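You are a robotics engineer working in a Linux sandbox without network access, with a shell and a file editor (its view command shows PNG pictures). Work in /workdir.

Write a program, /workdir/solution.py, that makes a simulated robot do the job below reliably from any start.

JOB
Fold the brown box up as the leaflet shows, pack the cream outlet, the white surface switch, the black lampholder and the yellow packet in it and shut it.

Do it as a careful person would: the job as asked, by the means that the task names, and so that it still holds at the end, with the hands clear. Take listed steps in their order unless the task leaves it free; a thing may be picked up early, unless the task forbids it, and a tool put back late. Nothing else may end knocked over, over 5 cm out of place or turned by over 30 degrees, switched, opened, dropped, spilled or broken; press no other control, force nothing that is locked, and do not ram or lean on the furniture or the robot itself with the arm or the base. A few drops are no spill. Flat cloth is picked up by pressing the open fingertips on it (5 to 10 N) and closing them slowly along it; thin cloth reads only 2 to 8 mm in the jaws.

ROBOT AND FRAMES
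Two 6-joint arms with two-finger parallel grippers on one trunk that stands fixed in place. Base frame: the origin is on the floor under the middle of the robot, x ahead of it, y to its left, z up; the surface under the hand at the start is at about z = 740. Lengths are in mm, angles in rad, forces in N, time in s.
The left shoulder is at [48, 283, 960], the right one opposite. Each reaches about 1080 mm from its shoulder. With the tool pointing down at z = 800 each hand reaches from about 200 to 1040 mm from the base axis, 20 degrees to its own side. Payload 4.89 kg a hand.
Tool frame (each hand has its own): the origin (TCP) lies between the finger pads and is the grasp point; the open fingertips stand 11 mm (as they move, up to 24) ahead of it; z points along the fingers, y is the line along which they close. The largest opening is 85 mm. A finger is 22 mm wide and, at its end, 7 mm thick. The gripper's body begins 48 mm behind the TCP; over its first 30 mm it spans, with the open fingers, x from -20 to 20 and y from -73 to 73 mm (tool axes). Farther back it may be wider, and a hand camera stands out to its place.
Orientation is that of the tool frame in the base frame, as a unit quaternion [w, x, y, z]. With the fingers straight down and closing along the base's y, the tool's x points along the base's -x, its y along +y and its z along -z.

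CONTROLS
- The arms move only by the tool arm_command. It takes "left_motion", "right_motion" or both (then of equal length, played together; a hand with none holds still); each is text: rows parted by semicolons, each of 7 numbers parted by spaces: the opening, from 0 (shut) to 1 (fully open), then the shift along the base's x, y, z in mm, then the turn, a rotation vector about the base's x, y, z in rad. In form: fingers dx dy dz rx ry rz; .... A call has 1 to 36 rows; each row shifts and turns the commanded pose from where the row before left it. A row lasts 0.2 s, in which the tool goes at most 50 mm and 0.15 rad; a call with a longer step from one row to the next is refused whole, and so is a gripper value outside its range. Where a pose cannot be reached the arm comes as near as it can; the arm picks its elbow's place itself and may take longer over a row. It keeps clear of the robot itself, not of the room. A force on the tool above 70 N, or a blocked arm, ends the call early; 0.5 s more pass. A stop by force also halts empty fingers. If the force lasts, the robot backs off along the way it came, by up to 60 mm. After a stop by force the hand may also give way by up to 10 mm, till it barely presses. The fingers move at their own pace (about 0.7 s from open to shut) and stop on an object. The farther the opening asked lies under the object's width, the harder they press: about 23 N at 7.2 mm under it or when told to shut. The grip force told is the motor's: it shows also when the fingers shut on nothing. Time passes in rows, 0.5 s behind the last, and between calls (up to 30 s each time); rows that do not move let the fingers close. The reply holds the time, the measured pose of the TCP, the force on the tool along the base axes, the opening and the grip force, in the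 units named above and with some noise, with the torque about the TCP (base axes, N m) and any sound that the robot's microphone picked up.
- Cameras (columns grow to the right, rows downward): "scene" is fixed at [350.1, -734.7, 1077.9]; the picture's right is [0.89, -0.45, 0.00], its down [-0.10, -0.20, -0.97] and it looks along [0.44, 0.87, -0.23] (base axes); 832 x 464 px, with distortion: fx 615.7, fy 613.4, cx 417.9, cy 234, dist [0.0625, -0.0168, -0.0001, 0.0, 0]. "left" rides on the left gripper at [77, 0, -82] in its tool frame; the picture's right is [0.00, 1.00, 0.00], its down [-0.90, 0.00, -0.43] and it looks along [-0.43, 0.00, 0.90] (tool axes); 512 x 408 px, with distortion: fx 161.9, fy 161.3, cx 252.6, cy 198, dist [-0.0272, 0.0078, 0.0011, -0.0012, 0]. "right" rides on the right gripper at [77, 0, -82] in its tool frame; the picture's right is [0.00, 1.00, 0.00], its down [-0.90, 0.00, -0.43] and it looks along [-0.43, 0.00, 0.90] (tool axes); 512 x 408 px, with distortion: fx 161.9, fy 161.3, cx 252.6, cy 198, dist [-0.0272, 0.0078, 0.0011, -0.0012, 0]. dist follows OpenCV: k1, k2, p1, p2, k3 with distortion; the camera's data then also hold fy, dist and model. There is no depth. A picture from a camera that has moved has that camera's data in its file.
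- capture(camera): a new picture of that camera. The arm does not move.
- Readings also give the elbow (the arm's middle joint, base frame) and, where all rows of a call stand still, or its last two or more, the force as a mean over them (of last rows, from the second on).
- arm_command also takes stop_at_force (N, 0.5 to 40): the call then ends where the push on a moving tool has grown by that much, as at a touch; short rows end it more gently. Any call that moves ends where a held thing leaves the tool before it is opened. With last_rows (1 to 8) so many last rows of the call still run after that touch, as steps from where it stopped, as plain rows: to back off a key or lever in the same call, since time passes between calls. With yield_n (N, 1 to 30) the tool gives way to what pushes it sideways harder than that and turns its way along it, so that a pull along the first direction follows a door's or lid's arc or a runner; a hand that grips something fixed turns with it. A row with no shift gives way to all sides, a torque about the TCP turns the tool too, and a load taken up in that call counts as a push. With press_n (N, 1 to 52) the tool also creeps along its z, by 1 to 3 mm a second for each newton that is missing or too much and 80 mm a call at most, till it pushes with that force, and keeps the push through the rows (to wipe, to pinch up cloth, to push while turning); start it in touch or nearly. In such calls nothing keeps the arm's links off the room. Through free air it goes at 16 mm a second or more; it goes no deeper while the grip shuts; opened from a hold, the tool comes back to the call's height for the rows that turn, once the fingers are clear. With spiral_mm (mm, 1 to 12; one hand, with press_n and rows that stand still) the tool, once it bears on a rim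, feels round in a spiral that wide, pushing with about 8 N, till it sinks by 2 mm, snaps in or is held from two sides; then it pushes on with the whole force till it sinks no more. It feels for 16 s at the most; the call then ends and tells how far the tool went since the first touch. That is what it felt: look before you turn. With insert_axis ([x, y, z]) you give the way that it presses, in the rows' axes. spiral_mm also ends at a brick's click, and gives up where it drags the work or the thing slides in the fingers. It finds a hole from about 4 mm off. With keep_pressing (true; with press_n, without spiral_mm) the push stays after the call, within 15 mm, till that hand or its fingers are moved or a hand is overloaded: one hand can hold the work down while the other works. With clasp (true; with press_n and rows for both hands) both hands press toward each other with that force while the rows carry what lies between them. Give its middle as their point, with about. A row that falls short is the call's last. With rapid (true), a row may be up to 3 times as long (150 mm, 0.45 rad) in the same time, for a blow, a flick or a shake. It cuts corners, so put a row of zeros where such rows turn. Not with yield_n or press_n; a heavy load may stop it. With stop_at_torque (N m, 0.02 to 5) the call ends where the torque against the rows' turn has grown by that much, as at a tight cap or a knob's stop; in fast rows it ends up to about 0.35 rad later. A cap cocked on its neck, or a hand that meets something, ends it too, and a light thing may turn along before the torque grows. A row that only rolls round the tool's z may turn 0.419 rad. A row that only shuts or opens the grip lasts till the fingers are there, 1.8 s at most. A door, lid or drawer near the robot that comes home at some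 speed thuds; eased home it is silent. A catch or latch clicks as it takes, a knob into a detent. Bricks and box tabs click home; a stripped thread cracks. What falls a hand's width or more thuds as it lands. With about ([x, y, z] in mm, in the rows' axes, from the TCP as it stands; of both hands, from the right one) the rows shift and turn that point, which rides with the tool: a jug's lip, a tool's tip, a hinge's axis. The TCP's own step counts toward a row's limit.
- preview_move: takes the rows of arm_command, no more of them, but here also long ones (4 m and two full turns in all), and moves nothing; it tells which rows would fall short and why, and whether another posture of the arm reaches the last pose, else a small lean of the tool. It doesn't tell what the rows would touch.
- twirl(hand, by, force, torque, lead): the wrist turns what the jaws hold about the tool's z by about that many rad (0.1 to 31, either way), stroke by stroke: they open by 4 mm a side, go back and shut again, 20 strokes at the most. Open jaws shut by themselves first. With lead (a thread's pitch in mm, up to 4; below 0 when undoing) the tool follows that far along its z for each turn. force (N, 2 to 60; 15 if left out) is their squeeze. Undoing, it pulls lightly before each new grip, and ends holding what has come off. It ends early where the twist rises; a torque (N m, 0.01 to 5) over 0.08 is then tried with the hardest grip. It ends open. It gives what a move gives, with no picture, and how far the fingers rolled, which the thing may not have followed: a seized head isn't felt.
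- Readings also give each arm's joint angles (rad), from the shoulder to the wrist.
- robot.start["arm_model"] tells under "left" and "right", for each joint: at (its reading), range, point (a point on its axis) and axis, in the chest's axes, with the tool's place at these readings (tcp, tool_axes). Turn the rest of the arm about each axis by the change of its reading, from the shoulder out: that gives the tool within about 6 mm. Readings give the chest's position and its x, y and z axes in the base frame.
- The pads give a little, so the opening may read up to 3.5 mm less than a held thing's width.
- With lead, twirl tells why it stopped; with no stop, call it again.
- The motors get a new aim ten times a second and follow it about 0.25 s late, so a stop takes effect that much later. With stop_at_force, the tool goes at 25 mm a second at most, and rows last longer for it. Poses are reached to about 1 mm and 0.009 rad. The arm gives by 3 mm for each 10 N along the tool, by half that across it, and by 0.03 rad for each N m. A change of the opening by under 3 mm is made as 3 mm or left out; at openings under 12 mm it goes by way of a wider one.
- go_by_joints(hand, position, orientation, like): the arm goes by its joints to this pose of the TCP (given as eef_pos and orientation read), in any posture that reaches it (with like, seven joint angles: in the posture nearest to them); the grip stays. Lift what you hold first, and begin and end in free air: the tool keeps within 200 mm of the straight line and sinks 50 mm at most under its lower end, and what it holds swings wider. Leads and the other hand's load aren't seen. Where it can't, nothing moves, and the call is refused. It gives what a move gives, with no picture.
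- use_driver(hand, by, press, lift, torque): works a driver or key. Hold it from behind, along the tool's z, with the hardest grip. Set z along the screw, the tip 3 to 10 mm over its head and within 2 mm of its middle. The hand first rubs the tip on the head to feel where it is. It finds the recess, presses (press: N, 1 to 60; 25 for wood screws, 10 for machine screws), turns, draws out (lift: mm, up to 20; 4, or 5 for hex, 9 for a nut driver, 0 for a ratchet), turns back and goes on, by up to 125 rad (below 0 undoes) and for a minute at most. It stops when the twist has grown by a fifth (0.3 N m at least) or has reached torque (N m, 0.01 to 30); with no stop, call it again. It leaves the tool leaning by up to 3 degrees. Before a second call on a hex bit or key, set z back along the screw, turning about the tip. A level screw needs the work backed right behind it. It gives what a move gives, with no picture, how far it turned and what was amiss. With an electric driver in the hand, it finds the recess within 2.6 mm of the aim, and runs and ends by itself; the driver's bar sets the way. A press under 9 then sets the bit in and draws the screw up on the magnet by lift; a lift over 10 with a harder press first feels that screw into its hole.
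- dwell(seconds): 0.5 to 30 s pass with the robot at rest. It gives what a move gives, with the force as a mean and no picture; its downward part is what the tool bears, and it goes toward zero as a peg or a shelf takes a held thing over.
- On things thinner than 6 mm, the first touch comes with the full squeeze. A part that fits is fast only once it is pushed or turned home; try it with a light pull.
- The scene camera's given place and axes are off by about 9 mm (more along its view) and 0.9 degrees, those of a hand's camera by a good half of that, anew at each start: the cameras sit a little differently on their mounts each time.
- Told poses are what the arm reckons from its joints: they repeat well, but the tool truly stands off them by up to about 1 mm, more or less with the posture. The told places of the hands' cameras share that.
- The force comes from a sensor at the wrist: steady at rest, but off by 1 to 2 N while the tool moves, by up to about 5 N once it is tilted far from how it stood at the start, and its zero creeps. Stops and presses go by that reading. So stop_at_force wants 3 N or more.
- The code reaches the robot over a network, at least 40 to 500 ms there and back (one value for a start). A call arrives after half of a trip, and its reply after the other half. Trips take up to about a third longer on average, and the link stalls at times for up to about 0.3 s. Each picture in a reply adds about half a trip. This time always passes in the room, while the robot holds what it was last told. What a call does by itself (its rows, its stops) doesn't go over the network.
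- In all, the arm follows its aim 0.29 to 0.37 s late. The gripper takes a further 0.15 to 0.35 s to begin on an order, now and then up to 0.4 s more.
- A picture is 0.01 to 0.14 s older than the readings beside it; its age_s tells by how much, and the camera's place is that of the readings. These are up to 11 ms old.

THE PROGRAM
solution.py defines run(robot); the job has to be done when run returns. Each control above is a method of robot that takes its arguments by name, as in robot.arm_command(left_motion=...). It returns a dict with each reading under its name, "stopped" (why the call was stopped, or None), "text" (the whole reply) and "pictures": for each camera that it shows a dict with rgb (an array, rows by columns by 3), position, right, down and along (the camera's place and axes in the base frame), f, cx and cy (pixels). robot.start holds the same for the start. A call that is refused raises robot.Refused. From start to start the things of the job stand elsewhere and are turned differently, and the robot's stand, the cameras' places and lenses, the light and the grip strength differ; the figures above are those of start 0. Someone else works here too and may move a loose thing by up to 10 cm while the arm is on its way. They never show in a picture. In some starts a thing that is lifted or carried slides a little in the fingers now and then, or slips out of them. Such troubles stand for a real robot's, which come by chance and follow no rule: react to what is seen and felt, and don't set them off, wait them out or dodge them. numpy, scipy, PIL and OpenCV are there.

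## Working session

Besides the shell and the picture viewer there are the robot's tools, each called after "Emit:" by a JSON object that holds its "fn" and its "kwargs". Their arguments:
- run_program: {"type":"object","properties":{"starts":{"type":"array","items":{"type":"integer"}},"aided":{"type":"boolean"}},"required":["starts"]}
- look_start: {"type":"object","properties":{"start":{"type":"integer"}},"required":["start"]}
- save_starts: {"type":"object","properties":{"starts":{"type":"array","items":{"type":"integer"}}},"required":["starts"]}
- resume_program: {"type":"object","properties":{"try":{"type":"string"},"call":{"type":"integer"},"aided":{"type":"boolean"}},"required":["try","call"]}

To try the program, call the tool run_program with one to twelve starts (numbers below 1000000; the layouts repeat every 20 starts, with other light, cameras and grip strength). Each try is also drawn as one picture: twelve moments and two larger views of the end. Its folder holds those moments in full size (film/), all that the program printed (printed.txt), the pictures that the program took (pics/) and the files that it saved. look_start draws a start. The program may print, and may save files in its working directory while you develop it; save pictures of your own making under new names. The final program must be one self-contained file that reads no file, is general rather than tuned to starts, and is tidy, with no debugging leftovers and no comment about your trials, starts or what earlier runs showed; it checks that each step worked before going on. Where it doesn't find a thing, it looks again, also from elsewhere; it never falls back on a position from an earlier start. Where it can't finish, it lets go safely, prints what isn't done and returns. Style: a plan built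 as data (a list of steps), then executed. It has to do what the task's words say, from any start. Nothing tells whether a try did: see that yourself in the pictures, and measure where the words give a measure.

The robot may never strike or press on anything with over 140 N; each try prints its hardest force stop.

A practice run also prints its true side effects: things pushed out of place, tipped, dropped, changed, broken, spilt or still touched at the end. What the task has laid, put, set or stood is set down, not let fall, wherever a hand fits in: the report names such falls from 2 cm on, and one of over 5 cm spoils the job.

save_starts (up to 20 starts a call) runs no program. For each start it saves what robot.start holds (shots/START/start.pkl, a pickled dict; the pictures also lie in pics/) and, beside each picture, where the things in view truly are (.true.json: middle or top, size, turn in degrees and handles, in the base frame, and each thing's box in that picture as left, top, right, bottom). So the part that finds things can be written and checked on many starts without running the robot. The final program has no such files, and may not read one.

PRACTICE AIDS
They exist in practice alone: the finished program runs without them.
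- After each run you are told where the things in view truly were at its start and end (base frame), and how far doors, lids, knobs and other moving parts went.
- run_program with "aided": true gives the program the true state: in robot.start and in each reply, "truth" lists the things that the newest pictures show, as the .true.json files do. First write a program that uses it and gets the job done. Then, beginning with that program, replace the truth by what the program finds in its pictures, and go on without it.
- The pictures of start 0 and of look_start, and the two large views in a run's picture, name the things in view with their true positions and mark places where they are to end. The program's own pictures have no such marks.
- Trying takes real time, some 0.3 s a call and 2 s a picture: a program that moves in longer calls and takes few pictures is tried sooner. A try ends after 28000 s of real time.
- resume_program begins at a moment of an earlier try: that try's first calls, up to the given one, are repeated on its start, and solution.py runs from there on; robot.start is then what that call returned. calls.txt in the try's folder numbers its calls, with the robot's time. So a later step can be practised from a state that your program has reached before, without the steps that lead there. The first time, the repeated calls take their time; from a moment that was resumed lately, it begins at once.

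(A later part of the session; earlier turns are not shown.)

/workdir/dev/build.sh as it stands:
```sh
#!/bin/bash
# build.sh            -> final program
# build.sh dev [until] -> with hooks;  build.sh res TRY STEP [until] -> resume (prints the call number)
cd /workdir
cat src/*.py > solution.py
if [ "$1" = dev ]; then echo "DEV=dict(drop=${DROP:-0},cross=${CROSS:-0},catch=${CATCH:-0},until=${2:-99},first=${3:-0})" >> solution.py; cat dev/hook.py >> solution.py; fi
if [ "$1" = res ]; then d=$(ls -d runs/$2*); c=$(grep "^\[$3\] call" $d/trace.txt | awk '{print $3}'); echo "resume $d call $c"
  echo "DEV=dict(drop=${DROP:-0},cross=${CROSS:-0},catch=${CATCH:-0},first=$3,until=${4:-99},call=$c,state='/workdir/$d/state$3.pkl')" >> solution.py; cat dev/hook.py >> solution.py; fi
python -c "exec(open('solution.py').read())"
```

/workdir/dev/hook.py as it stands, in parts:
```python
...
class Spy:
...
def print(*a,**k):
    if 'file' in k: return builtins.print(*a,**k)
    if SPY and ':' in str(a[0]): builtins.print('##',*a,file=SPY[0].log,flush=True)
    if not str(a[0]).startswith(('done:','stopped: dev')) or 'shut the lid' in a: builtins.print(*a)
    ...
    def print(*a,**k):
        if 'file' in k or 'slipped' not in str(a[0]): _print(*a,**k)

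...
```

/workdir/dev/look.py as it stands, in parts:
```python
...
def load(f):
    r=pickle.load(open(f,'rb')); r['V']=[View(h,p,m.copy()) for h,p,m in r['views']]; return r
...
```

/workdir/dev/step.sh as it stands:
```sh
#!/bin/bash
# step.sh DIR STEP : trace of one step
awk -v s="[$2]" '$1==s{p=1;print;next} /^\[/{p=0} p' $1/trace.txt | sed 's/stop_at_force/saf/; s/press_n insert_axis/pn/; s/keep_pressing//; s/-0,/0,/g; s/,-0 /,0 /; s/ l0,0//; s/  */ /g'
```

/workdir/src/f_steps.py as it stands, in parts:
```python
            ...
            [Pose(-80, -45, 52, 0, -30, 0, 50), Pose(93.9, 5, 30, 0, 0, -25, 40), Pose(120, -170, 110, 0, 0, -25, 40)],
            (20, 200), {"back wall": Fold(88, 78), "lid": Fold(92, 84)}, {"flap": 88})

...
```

```bash
cd /workdir && dev/step.sh runs/077_start338 16 | cut -c1-110 | sed -n '25,90p' | grep "B[0-9]\|lid[0-9]\|##"; for d in runs/061* runs/067*; do dev/step.sh $d 16 | grep " at " | tail -1 | sed 's/.*\]//' ; done; python - <<'EOF'
import pickle,glob
for d in sorted(glob.glob('/workdir/runs/06[17]*')):
    r=pickle.load(open(sorted(glob.glob(d+'/look*.pkl'))[-1],'rb')); print(d[-3:],{k:r['angles'].get(k) for k in ('back wall','lid','flap','left wing','right wing')})
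EOF
```

```text
633 1320s saf l(-49,35,72.4 r-90 l-25,0 w43) f[-3,-1,1] lid74 fl99 
634 1323s r(120,5,30.3 r-0 l0,-25 w40) f[1,0,0] B86 lid80 fl92 
## shut the lid: the lid catches on the box
 648 at [510.7 126.2 8.9] moved [ 1.2 -0.2 -0.4] err [-0.2 0.6 0.1] B86 lid80/80 c0.000 4s
674 1404s saf l(-44,34,75.2 r-90 l-24,0 w43) f[-1,-1,0] lid88 
675 1407s saf l(-54,35,61.0 r-90 l-10,0 w43) f[0,-1,0] lid91 fl88 
676 1410s saf l(-55,34,51.6 r-90 l1,0 w43) f[-1,-1,5] lid93 
 692 at [509. 126.6 8.9] moved [-2.7 -1.5 -0.2] err [0.1 1. 0. ] B88 lid91/93 c0.000 4s
## done: shut the lid
 B90 lid90/91 c0.000 4s
 B90 lid88/90 c0.000 3s
 B91 lid88/91 c0.000 4s
 Lf84/90 B91 lid88/90 c0.000 5s
 B91 lid88/90 c0.000 5s
 B91 lid92/90 c0.000 4s
 B91 lid88/90 c0.000 4s
 Lf84/90 B90 lid89/91 c0.000 5s
 B91 lid88/91 c0.000 4s
 B90 lid89/91 c0.000 5s
 B90 lid91/91 c0.000 4s
 B90 lid89/91 c0.000 4s
100 {'back wall': None, 'lid': 90.7, 'flap': None, 'left wing': 89.9, 'right wing': 91.6}
101 {'back wall': None, 'lid': 90.1, 'flap': None, 'left wing': 89.5, 'right wing': 93.0}
106 {'back wall': None, 'lid': 90.6, 'flap': None, 'left wing': 89.8, 'right wing': 91.8}
111 {'back wall': None, 'lid': 90.2, 'flap': None, 'left wing': 89.8, 'right wing': 90.6}
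303 {'back wall': None, 'lid': 90.4, 'flap': None, 'left wing': 90.1, 'right wing': 91.7}
304 {'back wall': None, 'lid': 90.3, 'flap': None, 'left wing': 89.6, 'right wing': 94.0}
307 {'back wall': None, 'lid': 90.5, 'flap': None, 'left wing': 90.0, 'right wing': 92.1}
309 {'back wall': None, 'lid': 90.6, 'flap': None, 'left wing': 90.1, 'right wing': 91.0}
312 {'back wall': None, 'lid': 90.6, 'flap': None, 'left wing': 89.7, 'right wing': 92.8}
314 {'back wall': None, 'lid': 90.6, 'flap': None, 'left wing': 90.0, 'right wing': 93.4}
315 {'back wall': None, 'lid': 90.6, 'flap': None, 'left wing': 89.5, 'right wing': 91.5}
319 {'back wall': None, 'lid': 90.7, 'flap': None, 'left wing': 90.7, 'right wing': 92.8}
```

```bash
cd /workdir && sed -i 's/{"back wall": Fold(88, 78), "lid": Fold(92, 84)}/{"back wall": Fold(89, 85), "lid": Fold(91, 86)}/' src/f_steps.py && cp -r src my/src_v078 && dev/build.sh dev
```

```text
(no output)
```

Emit:
{"fn": "run_program", "kwargs": {"starts": [328,418,402,405,410,413,416,417], "aided": true}}

```text
start 328: the program ran to its end; ended at 729 s after 328 calls; force stops 0; side effects: none; picture: runs/078_start328/film.png
truly, at the start (base frame, mm): brown box middle [671.0, 130.0, 741.0], turned -100.0 degrees; cream outlet middle [648.0, -156.0, 765.0], turned -49.0 degrees; brown box inside top [672.0, 130.0, 743.0], turned -100.0 degrees; white surface switch middle [708.0, -225.0, 763.0], turned -49.0 degrees; black lampholder middle [569.0, -225.0, 766.0], turned -49.0 degrees; yellow packet middle [629.0, -295.0, 761.0], turned -49.0 degrees; small black board middle [640.0, -223.0, 745.0], turned -49.0 degrees; brown box front wall middle [566.0, 149.0, 741.0], turned to -0.0 degrees (shut 90.0,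 open 0.0); brown box wall top middle [539.0, 154.0, 741.0], turned to -0.0 degrees (shut 90.0, open 0.0); brown box inner wall middle [512.0, 159.0, 741.0], turned to -0.0 degrees (shut 90.0, open 0.0); brown box right front ear middle [544.0, 35.0, 741.0], turned to -0.0 degrees (shut 90.0, open 0.0); brown box right side middle [650.0, 16.0, 741.0], turned to 0.0 degrees (shut 90.0, open 0.0); brown box left front ear middle [585.0, 264.0, 741.0], turned to -0.0 degrees (shut 90.0, open 0.0); brown box left side middle [691.0, 245.0, 741.0], turned to 0.0 degrees (shut 90.0, open 0.0); white face plate middle [740.0, -595.0, 757.0], turned -90.0 degrees; brown box back wall middle [775.0, 112.0, 741.0], turned to -0.0 degrees (shut 90.0, open 0.0)
truly, at the end (base frame, mm): brown box middle [574.0, 44.0, 742.0], turned -77.0 degrees; cream outlet middle [648.0, -156.0, 765.0], turned -49.0 degrees; brown box inside top [576.0, 45.0, 743.0], turned -77.0 degrees; white surface switch middle [708.0, -225.0, 763.0], turned -49.0 degrees; black lampholder middle [569.0, -225.0, 766.0], turned -49.0 degrees; yellow packet middle [629.0, -295.0, 761.0], turned -49.0 degrees; brown box wall top middle [498.0, 27.0, 791.0], turned to 79.6 degrees (shut 90.0, open 0.0); brown box inner wall middle [501.0, 28.0, 768.0], turned to 99.4 degrees (shut 90.0, open 0.0); brown box front wall middle [494.0, 26.0, 766.0], turned to 89.5 degrees (shut 90.0, open 0.0); brown box left front ear middle [484.0, 88.0, 767.0], turned to 89.6 degrees (shut 90.0, open 0.0); brown box right front ear middle [512.0, -34.0, 767.0], turned to 89.6 degrees (shut 90.0, open 0.0); brown box left side middle [553.0, 134.0, 766.0], turned to 88.7 degrees (shut 90.0, open 0.0); brown box right side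 middle [595.0, -45.0, 766.0], turned to 88.7 degrees (shut 90.0, open 0.0); brown box left back ear middle [637.0, 125.0, 767.0], turned to 88.5 degrees (shut 90.0, open 0.0); brown box right back ear middle [666.0, -1.0, 767.0], turned to 88.2 degrees (shut 90.0, open 0.0); brown box back wall middle [678.0, 68.0, 741.0], turned to -0.0 degrees (shut 90.0, open 0.0)
truly, parts that move: brown box front wall turns from 90 (shut) to 0 (open) degrees: -0 at the start, -0 to 92.2 on the way, 89.5 at the end; brown box wall top turns from 90 (shut) to 0 (open) degrees: -0 at the start, -0.2 to 95.4 on the way, 79.6 at the end; brown box inner wall turns from 90 (shut) to 0 (open) degrees: -0 at the start, -0.7 to 102.2 on the way, 99.4 at the end; brown box right front ear turns from 90 (shut) to 0 (open) degrees: -0 at the start, -0 to 156.4 on the way, 89.6 at the end; brown box right side turns from 90 (shut) to 0 (open) degrees: 0 at the start, 0 to 133.9 on the way, 88.7 at the end; brown box left front ear turns from 90 (shut) to 0 (open) degrees: -0 at the start, -0.9 to 155.8 on the way, 89.6 at the end; brown box left side turns from 90 (shut) to 0 (open) degrees: 0 at the start, 0 to 134.7 on the way, 88.7 at the end; brown box back wall turns from 90 (shut) to 0 (open) degrees: -0 at the start, -0 to -0 on the way, -0 at the end
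survey [670.6 130.7 -10.2] err [-0.4  0.7 -0.2] edge 427 board [ 641.  -222.   -49.2]
  233> left hand out of reach, approached as far as the arm can: row 32 (row 32: the arm would meet the other arm; short by 3.0 mm and 0.0 rad)
  234> left hand out of reach, approached as far as the arm can: row 1 (row 1: the arm would meet the other arm; short by 4.0 mm and 0.0 rad)
  265> left hand out of reach, approached as far as the arm can: row 14 (row 14: the arm would meet the other arm; short by 4.0 mm and 0.0 rad)
  318> left hand out of reach, approached as far as the arm can: row 4 (row 4: the arm would meet the other arm; short by 9.0 mm and 0.0 rad)
  319> left hand out of reach, approached as far as the arm can: row 1 (row 1: the arm would meet the other arm; short by 16.0 mm and 0.0 rad)
  320> left hand out of reach, approached as far as the arm can: row 1 (row 1: the arm would meet the other arm; short by 16.0 mm and 0.0 rad)
roll in the inner wall: a hand does not get to its place
  321> left hand out of reach, approached as far as the arm can: row 1 (row 1: the arm would meet the other arm; short by 23.0 mm and 0.0 rad)
  322> left hand out of reach, approached as far as the arm can: row 1 (row 1: the arm would meet the other arm; short by 23.0 mm and 0.0 rad)
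  323> left hand out of reach, approached as far as the arm can: row 1 (row 1: the arm would meet the other arm; short by 23.0 mm and 0.0 rad)
stopped: a hand does not get to its place
not done: roll in the inner wall, raise the back wall, lay the lid down, fold the flap, fold the left wing, fold the right wing, stand the lid up, pack the cream outlet, pack the white surface switch, pack the black lampholder, pack the yellow packet, shut the lid
  324> left hand out of reach, approached as far as the arm can: row 1 (row 1: the arm would meet the other arm; short by 41.0 mm and 0.0 rad)
  325> left hand out of reach, approached as far as the arm can: row 1 (row 1: the arm would meet the other arm; short by 41.0 mm and 0.0 rad)
  326> left hand out of reach, approached as far as the arm can: row 1 (row 1: the arm would meet the other arm; short by 41.0 mm and 0.0 rad)
the left hand is not clear: a hand does not get to its place

start 418: the program ran to its end; ended at 1416 s after 648 calls; force stops 0; side effects: none; picture: runs/078_start418/film.png
truly, at the start (base frame, mm): brown box middle [560.0, 146.0, 741.0], turned -95.0 degrees; cream outlet middle [655.0, -105.0, 765.0], turned -87.0 degrees; brown box inside top [562.0, 146.0, 743.0], turned -95.0 degrees; white surface switch middle [661.0, -197.0, 763.0], turned -87.0 degrees; black lampholder middle [550.0, -111.0, 766.0], turned -87.0 degrees; yellow packet middle [556.0, -203.0, 761.0], turned -87.0 degrees; white face plate middle [690.0, -545.0, 757.0], turned -90.0 degrees; black module frame middle [810.0, -545.0, 761.0], turned -90.0 degrees; card box leaflet middle [894.0, -207.0, 873.0], turned -97.0 degrees; brown box back wall middle [666.0, 137.0, 741.0], turned to -0.0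 degrees (shut 90.0, open 0.0); brown box left side middle [569.0, 262.0, 741.0], turned to 0.0 degrees (shut 90.0, open 0.0); brown box left back ear middle [675.0, 253.0, 741.0], turned to 0.0 degrees (shut 90.0, open 0.0); brown box right side middle [550.0, 30.0, 741.0], turned to 0.0 degrees (shut 90.0, open 0.0); brown box front wall middle [454.0, 155.0, 741.0], turned to -0.0 degrees (shut 90.0, open 0.0); brown box right back ear middle [656.0, 22.0, 741.0], turned to 0.0 degrees (shut 90.0, open 0.0); small black board middle [608.0, -153.0, 745.0], turned -87.0 degrees
truly, at the end (base frame, mm): brown box middle [504.0, 113.0, 741.0], turned -81.0 degrees; brown box right lid wing middle [520.0, 28.0, 772.0], turned to 92.4 degrees (shut 90.0, open 0.0); brown box left lid wing middle [492.0, 199.0, 772.0], turned to 89.7 degrees (shut 90.0, open 0.0); brown box right side middle [519.0, 22.0, 766.0], turned to 89.2 degrees (shut 90.0, open 0.0); brown box left side middle [489.0, 203.0, 766.0], turned to 89.2 degrees (shut 90.0, open 0.0); brown box wall top middle [426.0, 100.0, 791.0], turned to 88.8 degrees (shut 90.0, open 0.0); brown box lid middle [509.0, 113.0, 790.0], turned to 90.2 degrees (shut 90.0, open 0.0); brown box lid flap middle [434.0, 101.0, 770.0], turned to 90.0 degrees (shut 90.0, open 0.0); brown box inner wall middle [430.0, 100.0, 767.0], turned to 90.4 degrees (shut 90.0, open 0.0); brown box front wall middle [423.0, 99.0, 766.0], turned to 89.4 degrees (shut 90.0, open 0.0); small black board middle [608.0, -153.0, 745.0], turned -87.0 degrees; brown box back wall middle [585.0, 126.0, 766.0], turned to 89.9 degrees (shut 90.0, open 0.0)
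truly, parts that move: brown box back wall turns from 90 (shut) to 0 (open) degrees: -0 at the start, -0 to 90.5 on the way, 89.9 at the end; brown box left side turns from 90 (shut) to 0 (open) degrees: 0 at the start, 0 to 133.9 on the way, 89.2 at the end; brown box left back ear turns from 90 (shut) to 0 (open) degrees: 0 at the start, 0 to 158.4 on the way, 89.6 at the end; brown box right side turns from 90 (shut) to 0 (open) degrees: 0 at the start, 0 to 133.5 on the way, 89.2 at the end; brown box front wall turns from 90 (shut) to 0 (open) degrees: -0 at the start, -0 to 92.1 on the way, 89.4 at the end; brown box right back ear turns from 90 (shut) to 0 (open) degrees: 0 at the start, 0 to 154.9 on the way, 89.6 at the end; brown box wall top turns from 90 (shut) to 0 (open) degrees: -0 at the start, -0.7 to 96.8 on the way, 88.8 at the end; brown box left lid wing turns from 90 (shut) to 0 (open) degrees: 0 at the start, 0 to 156.3 on the way, 89.7 at the end
survey [560.2 146.9  -4.7] err [0.5 0.9 0.3] edge 379 board [ 610.  -153.    93.2]
done: shut the lid

start 402: the program ran to its end; ended at 1704 s after 674 calls; force stops 0; side effects: none; picture: runs/078_start402/film.png
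truly, at the start (base frame, mm): brown box middle [623.0, 175.0, 741.0], turned -86.0 degrees; cream outlet middle [681.0, -154.0, 765.0], turned -118.0 degrees; brown box inside top [625.0, 175.0, 743.0], turned -86.0 degrees; white surface switch middle [638.0, -235.0, 763.0], turned -118.0 degrees; black lampholder middle [588.0, -105.0, 766.0], turned -118.0 degrees; yellow packet middle [545.0, -187.0, 761.0], turned -118.0 degrees; brown box left back ear middle [721.0, 298.0, 741.0], turned to 0.0 degrees (shut 90.0, open 0.0); brown box left side middle [615.0, 291.0, 741.0], turned to 0.0 degrees (shut 90.0, open 0.0); brown box back wall middle [729.0, 182.0, 741.0], turned to -0.0 degrees (shut 90.0, open 0.0); small black board middle [616.0, -171.0, 745.0], turned -118.0 degrees; brown box left lid wing middle [826.0, 295.0, 741.0], turned to 0.0 degrees (shut 90.0, open 0.0); brown box left front ear middle [508.0, 283.0, 741.0], turned to -0.0 degrees (shut 90.0, open 0.0); brown box lid middle [830.0, 189.0, 741.0], turned to -0.0 degrees (shut 90.0, open 0.0); brown box front wall middle [517.0, 167.0, 741.0], turned to -0.0 degrees (shut 90.0, open 0.0); brown box wall top middle [489.0, 166.0, 741.0], turned to -0.0 degrees (shut 90.0, open 0.0); brown box right back ear middle [736.0, 66.0, 741.0], turned to 0.0 degrees (shut 90.0, open 0.0)
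truly, at the end (base frame, mm): brown box middle [571.0, 184.0, 741.0], turned -108.0 degrees; brown box right lid wing middle [546.0, 102.0, 771.0], turned to 91.9 degrees (shut 90.0, open 0.0); brown box left lid wing middle [601.0, 266.0, 771.0], turned to 90.8 degrees (shut 90.0, open 0.0); brown box right side middle [543.0, 97.0, 766.0], turned to 89.2 degrees (shut 90.0, open 0.0); brown box left side middle [600.0, 272.0, 766.0], turned to 89.2 degrees (shut 90.0, open 0.0); brown box wall top middle [497.0, 209.0, 791.0], turned to 89.3 degrees (shut 90.0, open 0.0); brown box lid middle [576.0, 183.0, 790.0], turned to 90.4 degrees (shut 90.0, open 0.0); brown box lid flap middle [504.0, 207.0, 770.0], turned to 89.6 degrees (shut 90.0, open 0.0); brown box front wall middle [494.0, 210.0, 766.0], turned to 89.4 degrees (shut 90.0, open 0.0); brown box back wall middle [649.0, 159.0, 766.0], turned to 89.7 degrees (shut 90.0, open 0.0); small black board middle [616.0, -171.0, 745.0], turned -118.0 degrees
truly, parts that move: brown box left back ear turns from 90 (shut) to 0 (open) degrees: 0 at the start, 0 to 155.7 on the way, 89.6 at the end; brown box left side turns from 90 (shut) to 0 (open) degrees: 0 at the start, 0 to 133.2 on the way, 89.2 at the end; brown box back wall turns from 90 (shut) to 0 (open) degrees: -0 at the start, -0 to 90.5 on the way, 89.7 at the end; brown box left lid wing turns from 90 (shut) to 0 (open) degrees: 0 at the start, 0 to 155.1 on the way, 90.8 at the end; brown box left front ear turns from 90 (shut) to 0 (open) degrees: -0 at the start, -0 to 155.9 on the way, 89.6 at the end; brown box lid turns from 90 (shut) to 0 (open) degrees: -0 at the start, -0 to 90.4 on the way, 90.4 at the end; brown box front wall turns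 from 90 (shut) to 0 (open) degrees: -0 at the start, -0 to 92.4 on the way, 89.4 at the end; brown box wall top turns from 90 (shut) to 0 (open) degrees: -0 at the start, -0.6 to 96.8 on the way, 89.3 at the end
survey [622.  175.    3.9] err [-1.   0.4 -0.1] edge 427 board [ 616.  -170.    61.6]
done: shut the lid

start 405: the program ran to its end; ended at 1513 s after 681 calls; force stops 0; side effects: none; picture: runs/078_start405/film.png
truly, at the start (base frame, mm): brown box middle [547.0, 238.0, 741.0], turned -92.0 degrees; cream outlet middle [583.0, -134.0, 765.0], turned 99.0 degrees; brown box inside top [549.0, 238.0, 743.0], turned -92.0 degrees; white surface switch middle [568.0, -44.0, 763.0], turned 99.0 degrees; black lampholder middle [686.0, -118.0, 766.0], turned 99.0 degrees; yellow packet middle [672.0, -27.0, 761.0], turned 99.0 degrees; brown box left back ear middle [657.0, 350.0, 741.0], turned to 0.0 degrees (shut 90.0, open 0.0); brown box left side middle [552.0, 354.0, 741.0], turned to 0.0 degrees (shut 90.0, open 0.0); brown box left lid wing middle [762.0, 335.0, 741.0], turned to 0.0 degrees (shut 90.0, open 0.0); brown box back wall middle [653.0, 234.0, 741.0], turned to -0.0 degrees (shut 90.0, open 0.0); brown box left front ear middle [444.0, 358.0, 741.0], turned to -0.0 degrees (shut 90.0, open 0.0); small black board middle [625.0, -82.0, 745.0], turned 99.0 degrees; brown box lid middle [754.0, 229.0, 741.0], turned to -0.0 degrees (shut 90.0, open 0.0); blue work t-shirt middle [923.0, 524.0, 790.0], its own corners (two of the hem, then the upper outer ends) [[1022.0, 481.0, 746.0], [990.0, 499.0, 745.0], [1021.0, 564.0, 774.0], [1020.0, 549.0, 748.0]], the middle of its top edge [865.0, 546.0, 822.0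], 12% lying open; brown box front wall middle [441.0, 242.0, 741.0], turned to -0.0 degrees (shut 90.0, open 0.0); brown box wall top middle [413.0, 244.0, 741.0], turned to -0.0 degrees (shut 90.0, open 0.0)
truly, at the end (base frame, mm): brown box middle [568.0, 284.0, 741.0], turned -104.0 degrees; brown box left lid wing middle [592.0, 368.0, 771.0], turned to 90.6 degrees (shut 90.0, open 0.0); brown box right lid wing middle [549.0, 200.0, 771.0], turned to 91.8 degrees (shut 90.0, open 0.0); brown box left side middle [591.0, 373.0, 766.0], turned to 89.2 degrees (shut 90.0, open 0.0); brown box right side middle [546.0, 195.0, 766.0], turned to 89.2 degrees (shut 90.0, open 0.0); brown box wall top middle [492.0, 303.0, 791.0], turned to 88.9 degrees (shut 90.0, open 0.0); brown box lid middle [573.0, 283.0, 790.0], turned to 90.4 degrees (shut 90.0, open 0.0); brown box lid flap middle [499.0, 302.0, 770.0], turned to 89.6 degrees (shut 90.0, open 0.0); brown box front wall middle [489.0, 304.0, 766.0], turned to 89.4 degrees (shut 90.0, open 0.0); brown box back wall middle [648.0, 264.0, 766.0], turned to 89.7 degrees (shut 90.0, open 0.0); small black board middle [625.0, -82.0, 745.0], turned 99.0 degrees; blue work t-shirt middle [923.0, 524.0, 790.0], its own corners (two of the hem, then the upper outer ends) [[1022.0, 481.0, 746.0], [990.0, 499.0, 745.0], [1021.0, 564.0, 774.0], [1020.0, 549.0, 748.0]], the middle of its top edge [865.0, 546.0, 822.0], 12% lying open; grey wash crate middle [920.0, 530.0, 785.0], turned -90.0 degrees
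truly, parts that move: brown box left back ear turns from 90 (shut) to 0 (open) degrees: 0 at the start, 0 to 157.7 on the way, 89.6 at the end; brown box left side turns from 90 (shut) to 0 (open) degrees: 0 at the start, 0 to 134.1 on the way, 89.2 at the end; brown box left lid wing turns from 90 (shut) to 0 (open) degrees: 0 at the start, 0 to 155 on the way, 90.6 at the end; brown box back wall turns from 90 (shut) to 0 (open) degrees: -0 at the start, -0 to 90.5 on the way, 89.7 at the end; brown box left front ear turns from 90 (shut) to 0 (open) degrees: -0 at the start, -0 to 155.7 on the way, 89.6 at the end; brown box lid turns from 90 (shut) to 0 (open) degrees: -0 at the start, -0 to 90.4 on the way, 90.4 at the end; brown box front wall turns from 90 (shut) to 0 (open) degrees: -0 at the start, -0 to 92.1 on the way, 89.4 at the end; brown box wall top turns from 90 (shut) to 0 (open) degrees: -0 at the start, -0 to 97 on the way, 88.9 at the end
survey [546.7 238.9  -2.4] err [-0.3  0.9 -0.4] edge 375 board [623.  -83.   98.8]
pack the white surface switch: the white surface switch has slipped out of the jaws
done: shut the lid

start 410: the program ran to its end; ended at 1645 s after 706 calls; force stops 0; side effects: none; picture: runs/078_start410/film.png
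truly, at the start (base frame, mm): brown box middle [678.0, 210.0, 741.0], turned -88.0 degrees; cream outlet middle [756.0, -19.0, 765.0], turned -80.0 degrees; brown box inside top [680.0, 210.0, 743.0], turned -88.0 degrees; white surface switch middle [773.0, -109.0, 763.0], turned -80.0 degrees; black lampholder middle [653.0, -37.0, 766.0], turned -80.0 degrees; yellow packet middle [669.0, -128.0, 761.0], turned -80.0 degrees; brown box left front ear middle [566.0, 321.0, 741.0], turned to -0.0 degrees (shut 90.0, open 0.0); brown box wall top middle [544.0, 204.0, 741.0], turned to -0.0 degrees (shut 90.0, open 0.0); brown box inner wall middle [516.0, 203.0, 741.0], turned to -0.0 degrees (shut 90.0, open 0.0); brown box front wall middle [572.0, 205.0, 741.0], turned to -0.0 degrees (shut 90.0, open 0.0); small black board middle [715.0, -72.0, 745.0], turned -80.0 degrees; brown box left side middle [673.0, 326.0, 741.0], turned to 0.0 degrees (shut 90.0, open 0.0); brown box right front ear middle [575.0, 89.0, 741.0], turned to -0.0 degrees (shut 90.0, open 0.0); brown box left back ear middle [779.0, 330.0, 741.0], turned to 0.0 degrees (shut 90.0, open 0.0); brown box right side middle [683.0, 94.0, 741.0], turned to 0.0 degrees (shut 90.0, open 0.0); brown box back wall middle [784.0, 214.0, 741.0], turned to -0.0 degrees (shut 90.0, open 0.0)
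truly, at the end (base frame, mm): brown box middle [587.0, 194.0, 741.0], turned -86.0 degrees; brown box left lid wing middle [583.0, 281.0, 772.0], turned to 89.9 degrees (shut 90.0, open 0.0); brown box right lid wing middle [596.0, 108.0, 772.0], turned to 91.4 degrees (shut 90.0, open 0.0); brown box left side middle [580.0, 286.0, 766.0], turned to 89.2 degrees (shut 90.0, open 0.0); brown box right side middle [594.0, 103.0, 766.0], turned to 89.2 degrees (shut 90.0, open 0.0); brown box wall top middle [509.0, 188.0, 791.0], turned to 89.1 degrees (shut 90.0, open 0.0); brown box lid middle [593.0, 195.0, 791.0], turned to 90.5 degrees (shut 90.0, open 0.0); brown box lid flap middle [516.0, 189.0, 771.0], turned to 89.5 degrees (shut 90.0, open 0.0); brown box front wall middle [506.0, 188.0, 766.0], turned to 89.4 degrees (shut 90.0, open 0.0); brown box back wall middle [669.0, 201.0, 766.0], turned to 89.4 degrees (shut 90.0, open 0.0); small black board middle [715.0, -72.0, 745.0], turned -80.0 degrees
truly, parts that move: brown box left front ear turns from 90 (shut) to 0 (open) degrees: -0 at the start, -1 to 154.3 on the way, 89.6 at the end; brown box wall top turns from 90 (shut) to 0 (open) degrees: -0 at the start, -0.7 to 97 on the way, 89.1 at the end; brown box inner wall turns from 90 (shut) to 0 (open) degrees: -0 at the start, -1.2 to 107.7 on the way, 90.1 at the end; brown box front wall turns from 90 (shut) to 0 (open) degrees: -0 at the start, -0 to 91.9 on the way, 89.4 at the end; brown box left side turns from 90 (shut) to 0 (open) degrees: 0 at the start, 0 to 134.7 on the way, 89.2 at the end; brown box right front ear turns from 90 (shut) to 0 (open) degrees: -0 at the start, -0 to 156.8 on the way, 89.6 at the end; brown box left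 back ear turns from 90 (shut) to 0 (open) degrees: 0 at the start, -1 to 155.5 on the way, 89.5 at the end; brown box right side turns from 90 (shut) to 0 (open) degrees: 0 at the start, 0 to 131.4 on the way, 89.2 at the end
survey [677.8 209.2   2.4] err [-0.2 -0.8  0.4] edge 479 board [714.  -73.  -81.2]
done: shut the lid

start 413: the program ran to its end; ended at 1578 s after 711 calls; force stops 0; side effects: none; picture: runs/078_start413/film.png
truly, at the start (base frame, mm): brown box middle [641.0, 284.0, 741.0], turned -97.0 degrees; cream outlet middle [687.0, -113.0, 765.0], turned 178.0 degrees; brown box inside top [643.0, 284.0, 743.0], turned -97.0 degrees; white surface switch middle [595.0, -110.0, 763.0], turned 178.0 degrees; black lampholder middle [691.0, -8.0, 766.0], turned 178.0 degrees; yellow packet middle [599.0, -6.0, 761.0], turned 178.0 degrees; small black board middle [644.0, -62.0, 745.0], turned 178.0 degrees; brown box left front ear middle [550.0, 413.0, 741.0], turned to -0.0 degrees (shut 90.0, open 0.0); brown box left side middle [656.0, 400.0, 741.0], turned to 0.0 degrees (shut 90.0, open 0.0); brown box front wall middle [536.0, 298.0, 741.0], turned to -0.0 degrees (shut 90.0, open 0.0); brown box wall top middle [508.0, 302.0, 741.0], turned to -0.0 degrees (shut 90.0, open 0.0); brown box inner wall middle [481.0, 305.0, 741.0], turned to -0.0 degrees (shut 90.0, open 0.0); brown box left back ear middle [761.0, 386.0, 741.0], turned to 0.0 degrees (shut 90.0, open 0.0); brown box back wall middle [747.0, 271.0, 741.0], turned to -0.0 degrees (shut 90.0, open 0.0); brown box right front ear middle [520.0, 183.0, 741.0], turned to -0.0 degrees (shut 90.0, open 0.0); brown box right side middle [626.0, 169.0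, 741.0], turned to 0.0 degrees (shut 90.0, open 0.0)
truly, at the end (base frame, mm): brown box middle [551.0, 237.0, 741.0], turned -92.0 degrees; brown box left lid wing middle [556.0, 324.0, 772.0], turned to 90.2 degrees (shut 90.0, open 0.0); brown box right lid wing middle [550.0, 151.0, 772.0], turned to 91.6 degrees (shut 90.0, open 0.0); brown box left side middle [554.0, 329.0, 766.0], turned to 89.2 degrees (shut 90.0, open 0.0); brown box right side middle [548.0, 145.0, 766.0], turned to 89.2 degrees (shut 90.0, open 0.0); brown box wall top middle [473.0, 240.0, 791.0], turned to 85.8 degrees (shut 90.0, open 0.0); brown box lid middle [556.0, 237.0, 790.0], turned to 90.3 degrees (shut 90.0, open 0.0); brown box lid flap middle [480.0, 240.0, 770.0], turned to 89.9 degrees (shut 90.0, open 0.0); brown box inner wall middle [477.0, 240.0, 767.0], turned to 93.4 degrees (shut 90.0, open 0.0); brown box front wall middle [470.0, 240.0, 766.0], turned to 89.4 degrees (shut 90.0, open 0.0); brown box back wall middle [633.0, 235.0, 766.0], turned to 89.8 degrees (shut 90.0, open 0.0); small black board middle [644.0, -62.0, 745.0], turned 178.0 degrees
truly, parts that move: brown box left front ear turns from 90 (shut) to 0 (open) degrees: -0 at the start, -0.1 to 156.8 on the way, 89.6 at the end; brown box left side turns from 90 (shut) to 0 (open) degrees: 0 at the start, 0 to 134.1 on the way, 89.2 at the end; brown box front wall turns from 90 (shut) to 0 (open) degrees: -0 at the start, -0 to 92 on the way, 89.4 at the end; brown box wall top turns from 90 (shut) to 0 (open) degrees: -0 at the start, -0.8 to 92.7 on the way, 85.8 at the end; brown box inner wall turns from 90 (shut) to 0 (open) degrees: -0 at the start, -1.3 to 105.8 on the way, 93.4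 at the end; brown box left back ear turns from 90 (shut) to 0 (open) degrees: 0 at the start, -0.1 to 156.3 on the way, 89.6 at the end; brown box back wall turns from 90 (shut) to 0 (open) degrees: -0 at the start, -0 to 90.5 on the way, 89.8 at the end; brown box right front ear turns from 90 (shut) to 0 (open) degrees: -0 at the start, -0 to 155.4 on the way, 89.6 at the end
survey [640.9 284.8  -7.4] err [ 0.4  0.4 -0.4] edge 427 board [643.  -62.   -1.2]
done: shut the lid

start 416: the program ran to its end; ended at 1753 s after 724 calls; force stops 0; side effects: none; picture: runs/078_start416/film.png
truly, at the start (base frame, mm): brown box middle [526.0, 266.0, 741.0], turned -98.0 degrees; cream outlet middle [453.0, -52.0, 765.0], turned 86.0 degrees; brown box inside top [528.0, 266.0, 743.0], turned -98.0 degrees; white surface switch middle [459.0, 39.0, 763.0], turned 86.0 degrees; black lampholder middle [557.0, -60.0, 766.0], turned 86.0 degrees; yellow packet middle [564.0, 32.0, 761.0], turned 86.0 degrees; card box leaflet middle [753.0, -126.0, 873.0], turned -96.0 degrees; small black board middle [506.0, -11.0, 745.0], turned 86.0 degrees; brown box left side middle [543.0, 381.0, 741.0], turned to 0.0 degrees (shut 90.0, open 0.0); brown box front wall middle [421.0, 281.0, 741.0], turned to -0.0 degrees (shut 90.0, open 0.0); brown box back wall middle [631.0, 251.0, 741.0], turned to -0.0 degrees (shut 90.0, open 0.0); brown box left front ear middle [436.0, 396.0, 741.0], turned to -0.0 degrees (shut 90.0, open 0.0); brown box left back ear middle [647.0, 365.0, 741.0], turned to 0.0 degrees (shut 90.0, open 0.0); brown box wall top middle [393.0, 285.0, 741.0], turned to -0.0 degrees (shut 90.0, open 0.0); brown box right side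 middle [509.0, 151.0, 741.0], turned to 0.0 degrees (shut 90.0, open 0.0); brown box inner wall middle [366.0, 289.0, 741.0], turned to -0.0 degrees (shut 90.0, open 0.0)
truly, at the end (base frame, mm): brown box middle [538.0, 274.0, 741.0], turned -100.0 degrees; brown box left lid wing middle [555.0, 359.0, 771.0], turned to 89.9 degrees (shut 90.0, open 0.0); brown box right lid wing middle [525.0, 189.0, 772.0], turned to 93.0 degrees (shut 90.0, open 0.0); brown box left side middle [553.0, 365.0, 766.0], turned to 89.2 degrees (shut 90.0, open 0.0); brown box right side middle [522.0, 184.0, 766.0], turned to 89.2 degrees (shut 90.0, open 0.0); brown box wall top middle [460.0, 287.0, 791.0], turned to 89.4 degrees (shut 90.0, open 0.0); brown box lid middle [543.0, 273.0, 790.0], turned to 90.7 degrees (shut 90.0, open 0.0); brown box lid flap middle [468.0, 286.0, 770.0], turned to 89.3 degrees (shut 90.0, open 0.0); brown box front wall middle [457.0, 288.0, 766.0], turned to 89.4 degrees (shut 90.0, open 0.0); small black board middle [506.0, -11.0, 745.0], turned 86.0 degrees; brown box back wall middle [618.0, 260.0, 766.0], turned to 89.4 degrees (shut 90.0, open 0.0); blue work t-shirt middle [823.0, 574.0, 790.0], its own corners (two of the hem, then the upper outer ends) [[922.0, 531.0, 746.0], [890.0, 549.0, 745.0], [921.0, 614.0, 774.0], [920.0, 599.0, 748.0]], the middle of its top edge [765.0, 596.0, 822.0], 12% lying open; grey wash crate middle [820.0, 580.0, 785.0], turned -90.0 degrees; card box leaflet middle [753.0, -126.0, 873.0], turned -96.0 degrees
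truly, parts that move: brown box left side turns from 90 (shut) to 0 (open) degrees: 0 at the start, 0 to 134.3 on the way, 89.2 at the end; brown box front wall turns from 90 (shut) to 0 (open) degrees: -0 at the start, -0 to 92.1 on the way, 89.4 at the end; brown box back wall turns from 90 (shut) to 0 (open) degrees: -0 at the start, -0 to 90.5 on the way, 89.4 at the end; brown box left front ear turns from 90 (shut) to 0 (open) degrees: -0 at the start, -0.3 to 155 on the way, 89.6 at the end; brown box left back ear turns from 90 (shut) to 0 (open) degrees: 0 at the start, -0.3 to 155.9 on the way, 89.5 at the end; brown box wall top turns from 90 (shut) to 0 (open) degrees: -0 at the start, -0 to 92.2 on the way, 89.4 at the end; brown box right side turns from 90 (shut) to 0 (open) degrees: 0 at the start, 0 to 132.1 on the way, 89.2 at the end; brown box inner wall turns from 90 (shut) to 0 (open) degrees: -0 at the start, -0 to 103.3 on the way, 89.7 at the end
survey [526.  265.4  -8.3] err [-0.  -0.2 -0.3] edge 279 board [509.  -13.   86.4]
done: shut the lid

start 417: the program ran to its end; ended at 1373 s after 643 calls; force stops 0; side effects: none; picture: runs/078_start417/film.png
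truly, at the start (base frame, mm): brown box middle [594.0, 176.0, 741.0], turned -77.0 degrees; cream outlet middle [575.0, -60.0, 765.0], turned -51.0 degrees; brown box inside top [595.0, 176.0, 743.0], turned -77.0 degrees; white surface switch middle [634.0, -131.0, 763.0], turned -51.0 degrees; black lampholder middle [494.0, -126.0, 766.0], turned -51.0 degrees; yellow packet middle [553.0, -197.0, 761.0], turned -51.0 degrees; small black board middle [565.0, -126.0, 745.0], turned -51.0 degrees; brown box left side middle [568.0, 289.0, 741.0], turned to 0.0 degrees (shut 90.0, open 0.0); brown box left back ear middle [671.0, 312.0, 741.0], turned to 0.0 degrees (shut 90.0, open 0.0); brown box back wall middle [697.0, 199.0, 741.0], turned to -0.0 degrees (shut 90.0, open 0.0); brown box left front ear middle [463.0, 265.0, 741.0], turned to -0.0 degrees (shut 90.0, open 0.0); brown box left lid wing middle [775.0, 326.0, 741.0], turned to 0.0 degrees (shut 90.0, open 0.0); brown box front wall middle [490.0, 152.0, 741.0], turned to -0.0 degrees (shut 90.0, open 0.0); brown box lid middle [796.0, 222.0, 741.0], turned to -0.0 degrees (shut 90.0, open 0.0); brown box wall top middle [463.0, 146.0, 741.0], turned to -0.0 degrees (shut 90.0, open 0.0); brown box right front ear middle [515.0, 39.0, 741.0], turned to -0.0 degrees (shut 90.0, open 0.0)
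truly, at the end (base frame, mm): brown box middle [494.0, 169.0, 741.0], turned -80.0 degrees; brown box right lid wing middle [510.0, 85.0, 772.0], turned to 93.5 degrees (shut 90.0, open 0.0); brown box left lid wing middle [480.0, 255.0, 772.0], turned to 90.2 degrees (shut 90.0, open 0.0); brown box right side middle [510.0, 78.0, 766.0], turned to 89.2 degrees (shut 90.0, open 0.0); brown box left side middle [478.0, 259.0, 766.0], turned to 89.2 degrees (shut 90.0, open 0.0); brown box wall top middle [416.0, 155.0, 791.0], turned to 86.6 degrees (shut 90.0, open 0.0); brown box lid middle [499.0, 170.0, 791.0], turned to 90.1 degrees (shut 90.0, open 0.0); brown box lid flap middle [423.0, 157.0, 770.0], turned to 90.1 degrees (shut 90.0, open 0.0); brown box inner wall middle [420.0, 156.0, 767.0], turned to 92.6 degrees (shut 90.0, open 0.0); brown box front wall middle [413.0, 155.0, 766.0], turned to 89.4 degrees (shut 90.0, open 0.0); small black board middle [565.0, -126.0, 745.0], turned -51.0 degrees; brown box back wall middle [574.0, 183.0, 766.0], turned to 89.9 degrees (shut 90.0, open 0.0)
truly, parts that move: brown box left side turns from 90 (shut) to 0 (open) degrees: 0 at the start, 0 to 134.1 on the way, 89.2 at the end; brown box left back ear turns from 90 (shut) to 0 (open) degrees: 0 at the start, 0 to 157 on the way, 89.6 at the end; brown box back wall turns from 90 (shut) to 0 (open) degrees: -0 at the start, -0 to 90.5 on the way, 89.9 at the end; brown box left front ear turns from 90 (shut) to 0 (open) degrees: -0 at the start, -0 to 155.2 on the way, 89.6 at the end; brown box left lid wing turns from 90 (shut) to 0 (open) degrees: 0 at the start, 0 to 154.8 on the way, 90.2 at the end; brown box front wall turns from 90 (shut) to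 0 (open) degrees: -0 at the start, -0 to 92 on the way, 89.4 at the end; brown box lid turns from 90 (shut) to 0 (open) degrees: -0 at the start, -0 to 90.1 on the way, 90.1 at the end; brown box wall top turns from 90 (shut) to 0 (open) degrees: -0 at the start, -0.3 to 96.5 on the way, 86.6 at the end
survey [593.7 175.8  12.9] err [ 0.  -0.2 -0.1] edge 375 board [ 568.  -126.   -50.8]
done: shut the lid
```

```bash
cd /workdir; grep -E "^(23[0-5]|26[45]|31[5-9]|32[0-1]) " runs/078_start328/trace.txt | cut -c1-100; grep " at " runs/078_start328/trace.txt | cut -c1-34 | tail -12 | tr '\n' ';'; python - <<'EOF'
import pickle,numpy as np
np.set_printoptions(precision=2,suppress=True,linewidth=200)
s=pickle.load(open('/workdir/shots/0/start.pkl','rb'))
for h in ('left','right'):
    m=s['arm_model'][h]; print(h,type(m), m.keys() if isinstance(m,dict) else '')
    print(m)
EOF
ls runs/078_start328/film
```

```text
230 528s  l(-196,17,-1.0 r-0 l-0,0 w0) f[0,0,0] [r35]  
231 529s  l(-196,18,-3.9 r-0 l-0,0 w0) f[0,-1,0] [r35]  
232 532s  l(-192,18,-4.4 r-0 l0,-0 w0) f[-11,0,0] [r35]  
233 539s  l(-91,17,69.2 r-0 l0,0 w0) f[-3,-1,2] [r35] F48 T78 I11 
234 540s  l(-91,17,69.3 r-0 l-0,0 w0) f[-2,0,2] [r35]  
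235 550s seconds l(-91,17,69.3 r-0 l-0,0 w0) f[-2,0,2] r(48,-29,2.3 r135 l-0,0 w30) f[-1,-2,34]  
264 607s  l(-144,18,61.2 r0 l-0,-0 w0) f[-1,-1,0] [r35] F29 T50 
265 610s  l(-84,18,69.1 r0 l-0,-0 w0) f[-1,0,1] [r35] F65 T73 I6 
315 711s  l(-78,30,7.0 r-90 l-0,0 w11) f[2,-1,1] [r34] T79 
316 713s  l(-77,30,7.4 r-90 l-0,0 w9) f[11,0,1] [r34]  
317 716s  l(-79,30,6.7 r-90 l-0,0 w22) f[0,0,-1] [r34] I100 
318 718s  l(-79,31,84.0 r-90 l0,0 w22) f[0,0,-1] [r34]  
319 719s  l(-79,31,83.8 r-90 l0,0 w22) f[-1,0,-1] [r34]  
320 720s  l(-79,31,83.9 r-90 l0,0 w22) f[-1,0,0] [r34]  
321 721s  l(-79,31,83.9 r-90 l0,0 w22) f[-1,0,0] [r34]  
  124 at [567.2  46.5  10.8] moved;  134 at [566.8  43.   13.2] moved;  143 at [566.8  42.7  13.4] moved;  172 at [567.8  43.6  13.4] moved;  182 at [568.3  42.7  13.3] moved;  211 at [568.5  42.4  13.3] moved;  222 at [568.4  42.6  13.3] moved;  248 at [571.5  43.5  13.2] moved;  258 at [571.1  43.4  13.2] moved;  279 at [573.2  44.3  13. ] moved;  289 at [573.2  44.2  13. ] moved;  299 at [572.7  44.2  12.9] moved;left <class 'dict'> dict_keys(['at', 'range', 'point', 'axis', 'slides', 'tcp', 'tool_axes'])
{'at': [0.08622, -0.06894, 0.0, 1.80694, 1.738, 1.56923, 0.08814], 'range': [[-2.96706, 2.96706], [-1.65806, 1.95477], [0.0, 0.0], [0.03491, 2.86234], [-1.15192, 4.76475], [-2.96706, 2.96706], [-3.05433, 3.05433]], 'point': [[60.0, 420.0, 0.0], [48.1, 282.5, 0.0], [48.1, 282.5, 0.0], [30.3, 415.5, 424.0], [415.4, 382.3, 358.7], [404.4, 255.8, 358.7], [504.0, 247.0, 258.7]], 'axis': [[0.0, 0.0, -1.0], [0.086, 0.9963, 0.0], [0.0, 0.0, 0.0], [0.086, 0.9963, 0.0], [-0.086, -0.9963, 0.0], [0.9963, -0.086, -0.0001], [0.0002, 0.0015, 1.0]], 'slides': [False, False, False, False, False, False, False], 'tcp': [504.0, 246.8, 116.7], 'tool_axes': [[-1.0,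 -0.0021, 0.0002], [-0.0021, 1.0, -0.0015], [-0.0002, -0.0015, -1.0]]}
right <class 'dict'> dict_keys(['at', 'range', 'point', 'axis', 'slides', 'tcp', 'tool_axes'])
{'at': [0.07348, 0.35186, 0.0, 1.42716, 1.77936, 1.5708, 0.0733], 'range': [[-2.96706, 2.96706], [-1.65806, 1.95477], [0.0, 0.0], [0.03491, 2.86234], [-1.15192, 4.76475], [-2.96706, 2.96706], [-3.05433, 3.05433]], 'point': [[60.0, -420.0, 0.0], [49.9, -282.4, 0.0], [49.9, -282.4, 0.0], [205.6, -402.3, 398.9], [588.1, -374.1, 317.9], [578.8, -247.5, 317.9], [678.5, -240.1, 217.9]], 'axis': [[0.0, 0.0, 1.0], [-0.0734, 0.9973, 0.0], [0.0, 0.0, 0.0], [-0.0734, 0.9973, 0.0], [0.0734, -0.9973, 0.0], [-0.9973, -0.0734, -0.0002], [0.0002, 0.0001, -1.0]], 'slides': [False, False, False, False, False, False, False], 'tcp': [678.5, -240.1, 75.8], 'tool_axes': [[-1.0, -0.0001, -0.0002], [-0.0001, 1.0, 0.0001], [0.0002, 0.0001, -1.0]]}
00_0s.png
01_29s.png
02_69s.png
03_92s.png
04_124s.png
05_159s.png
06_234s.png
07_299s.png
08_373s.png
09_465s.png
10_645s.png
11_729s.png
```

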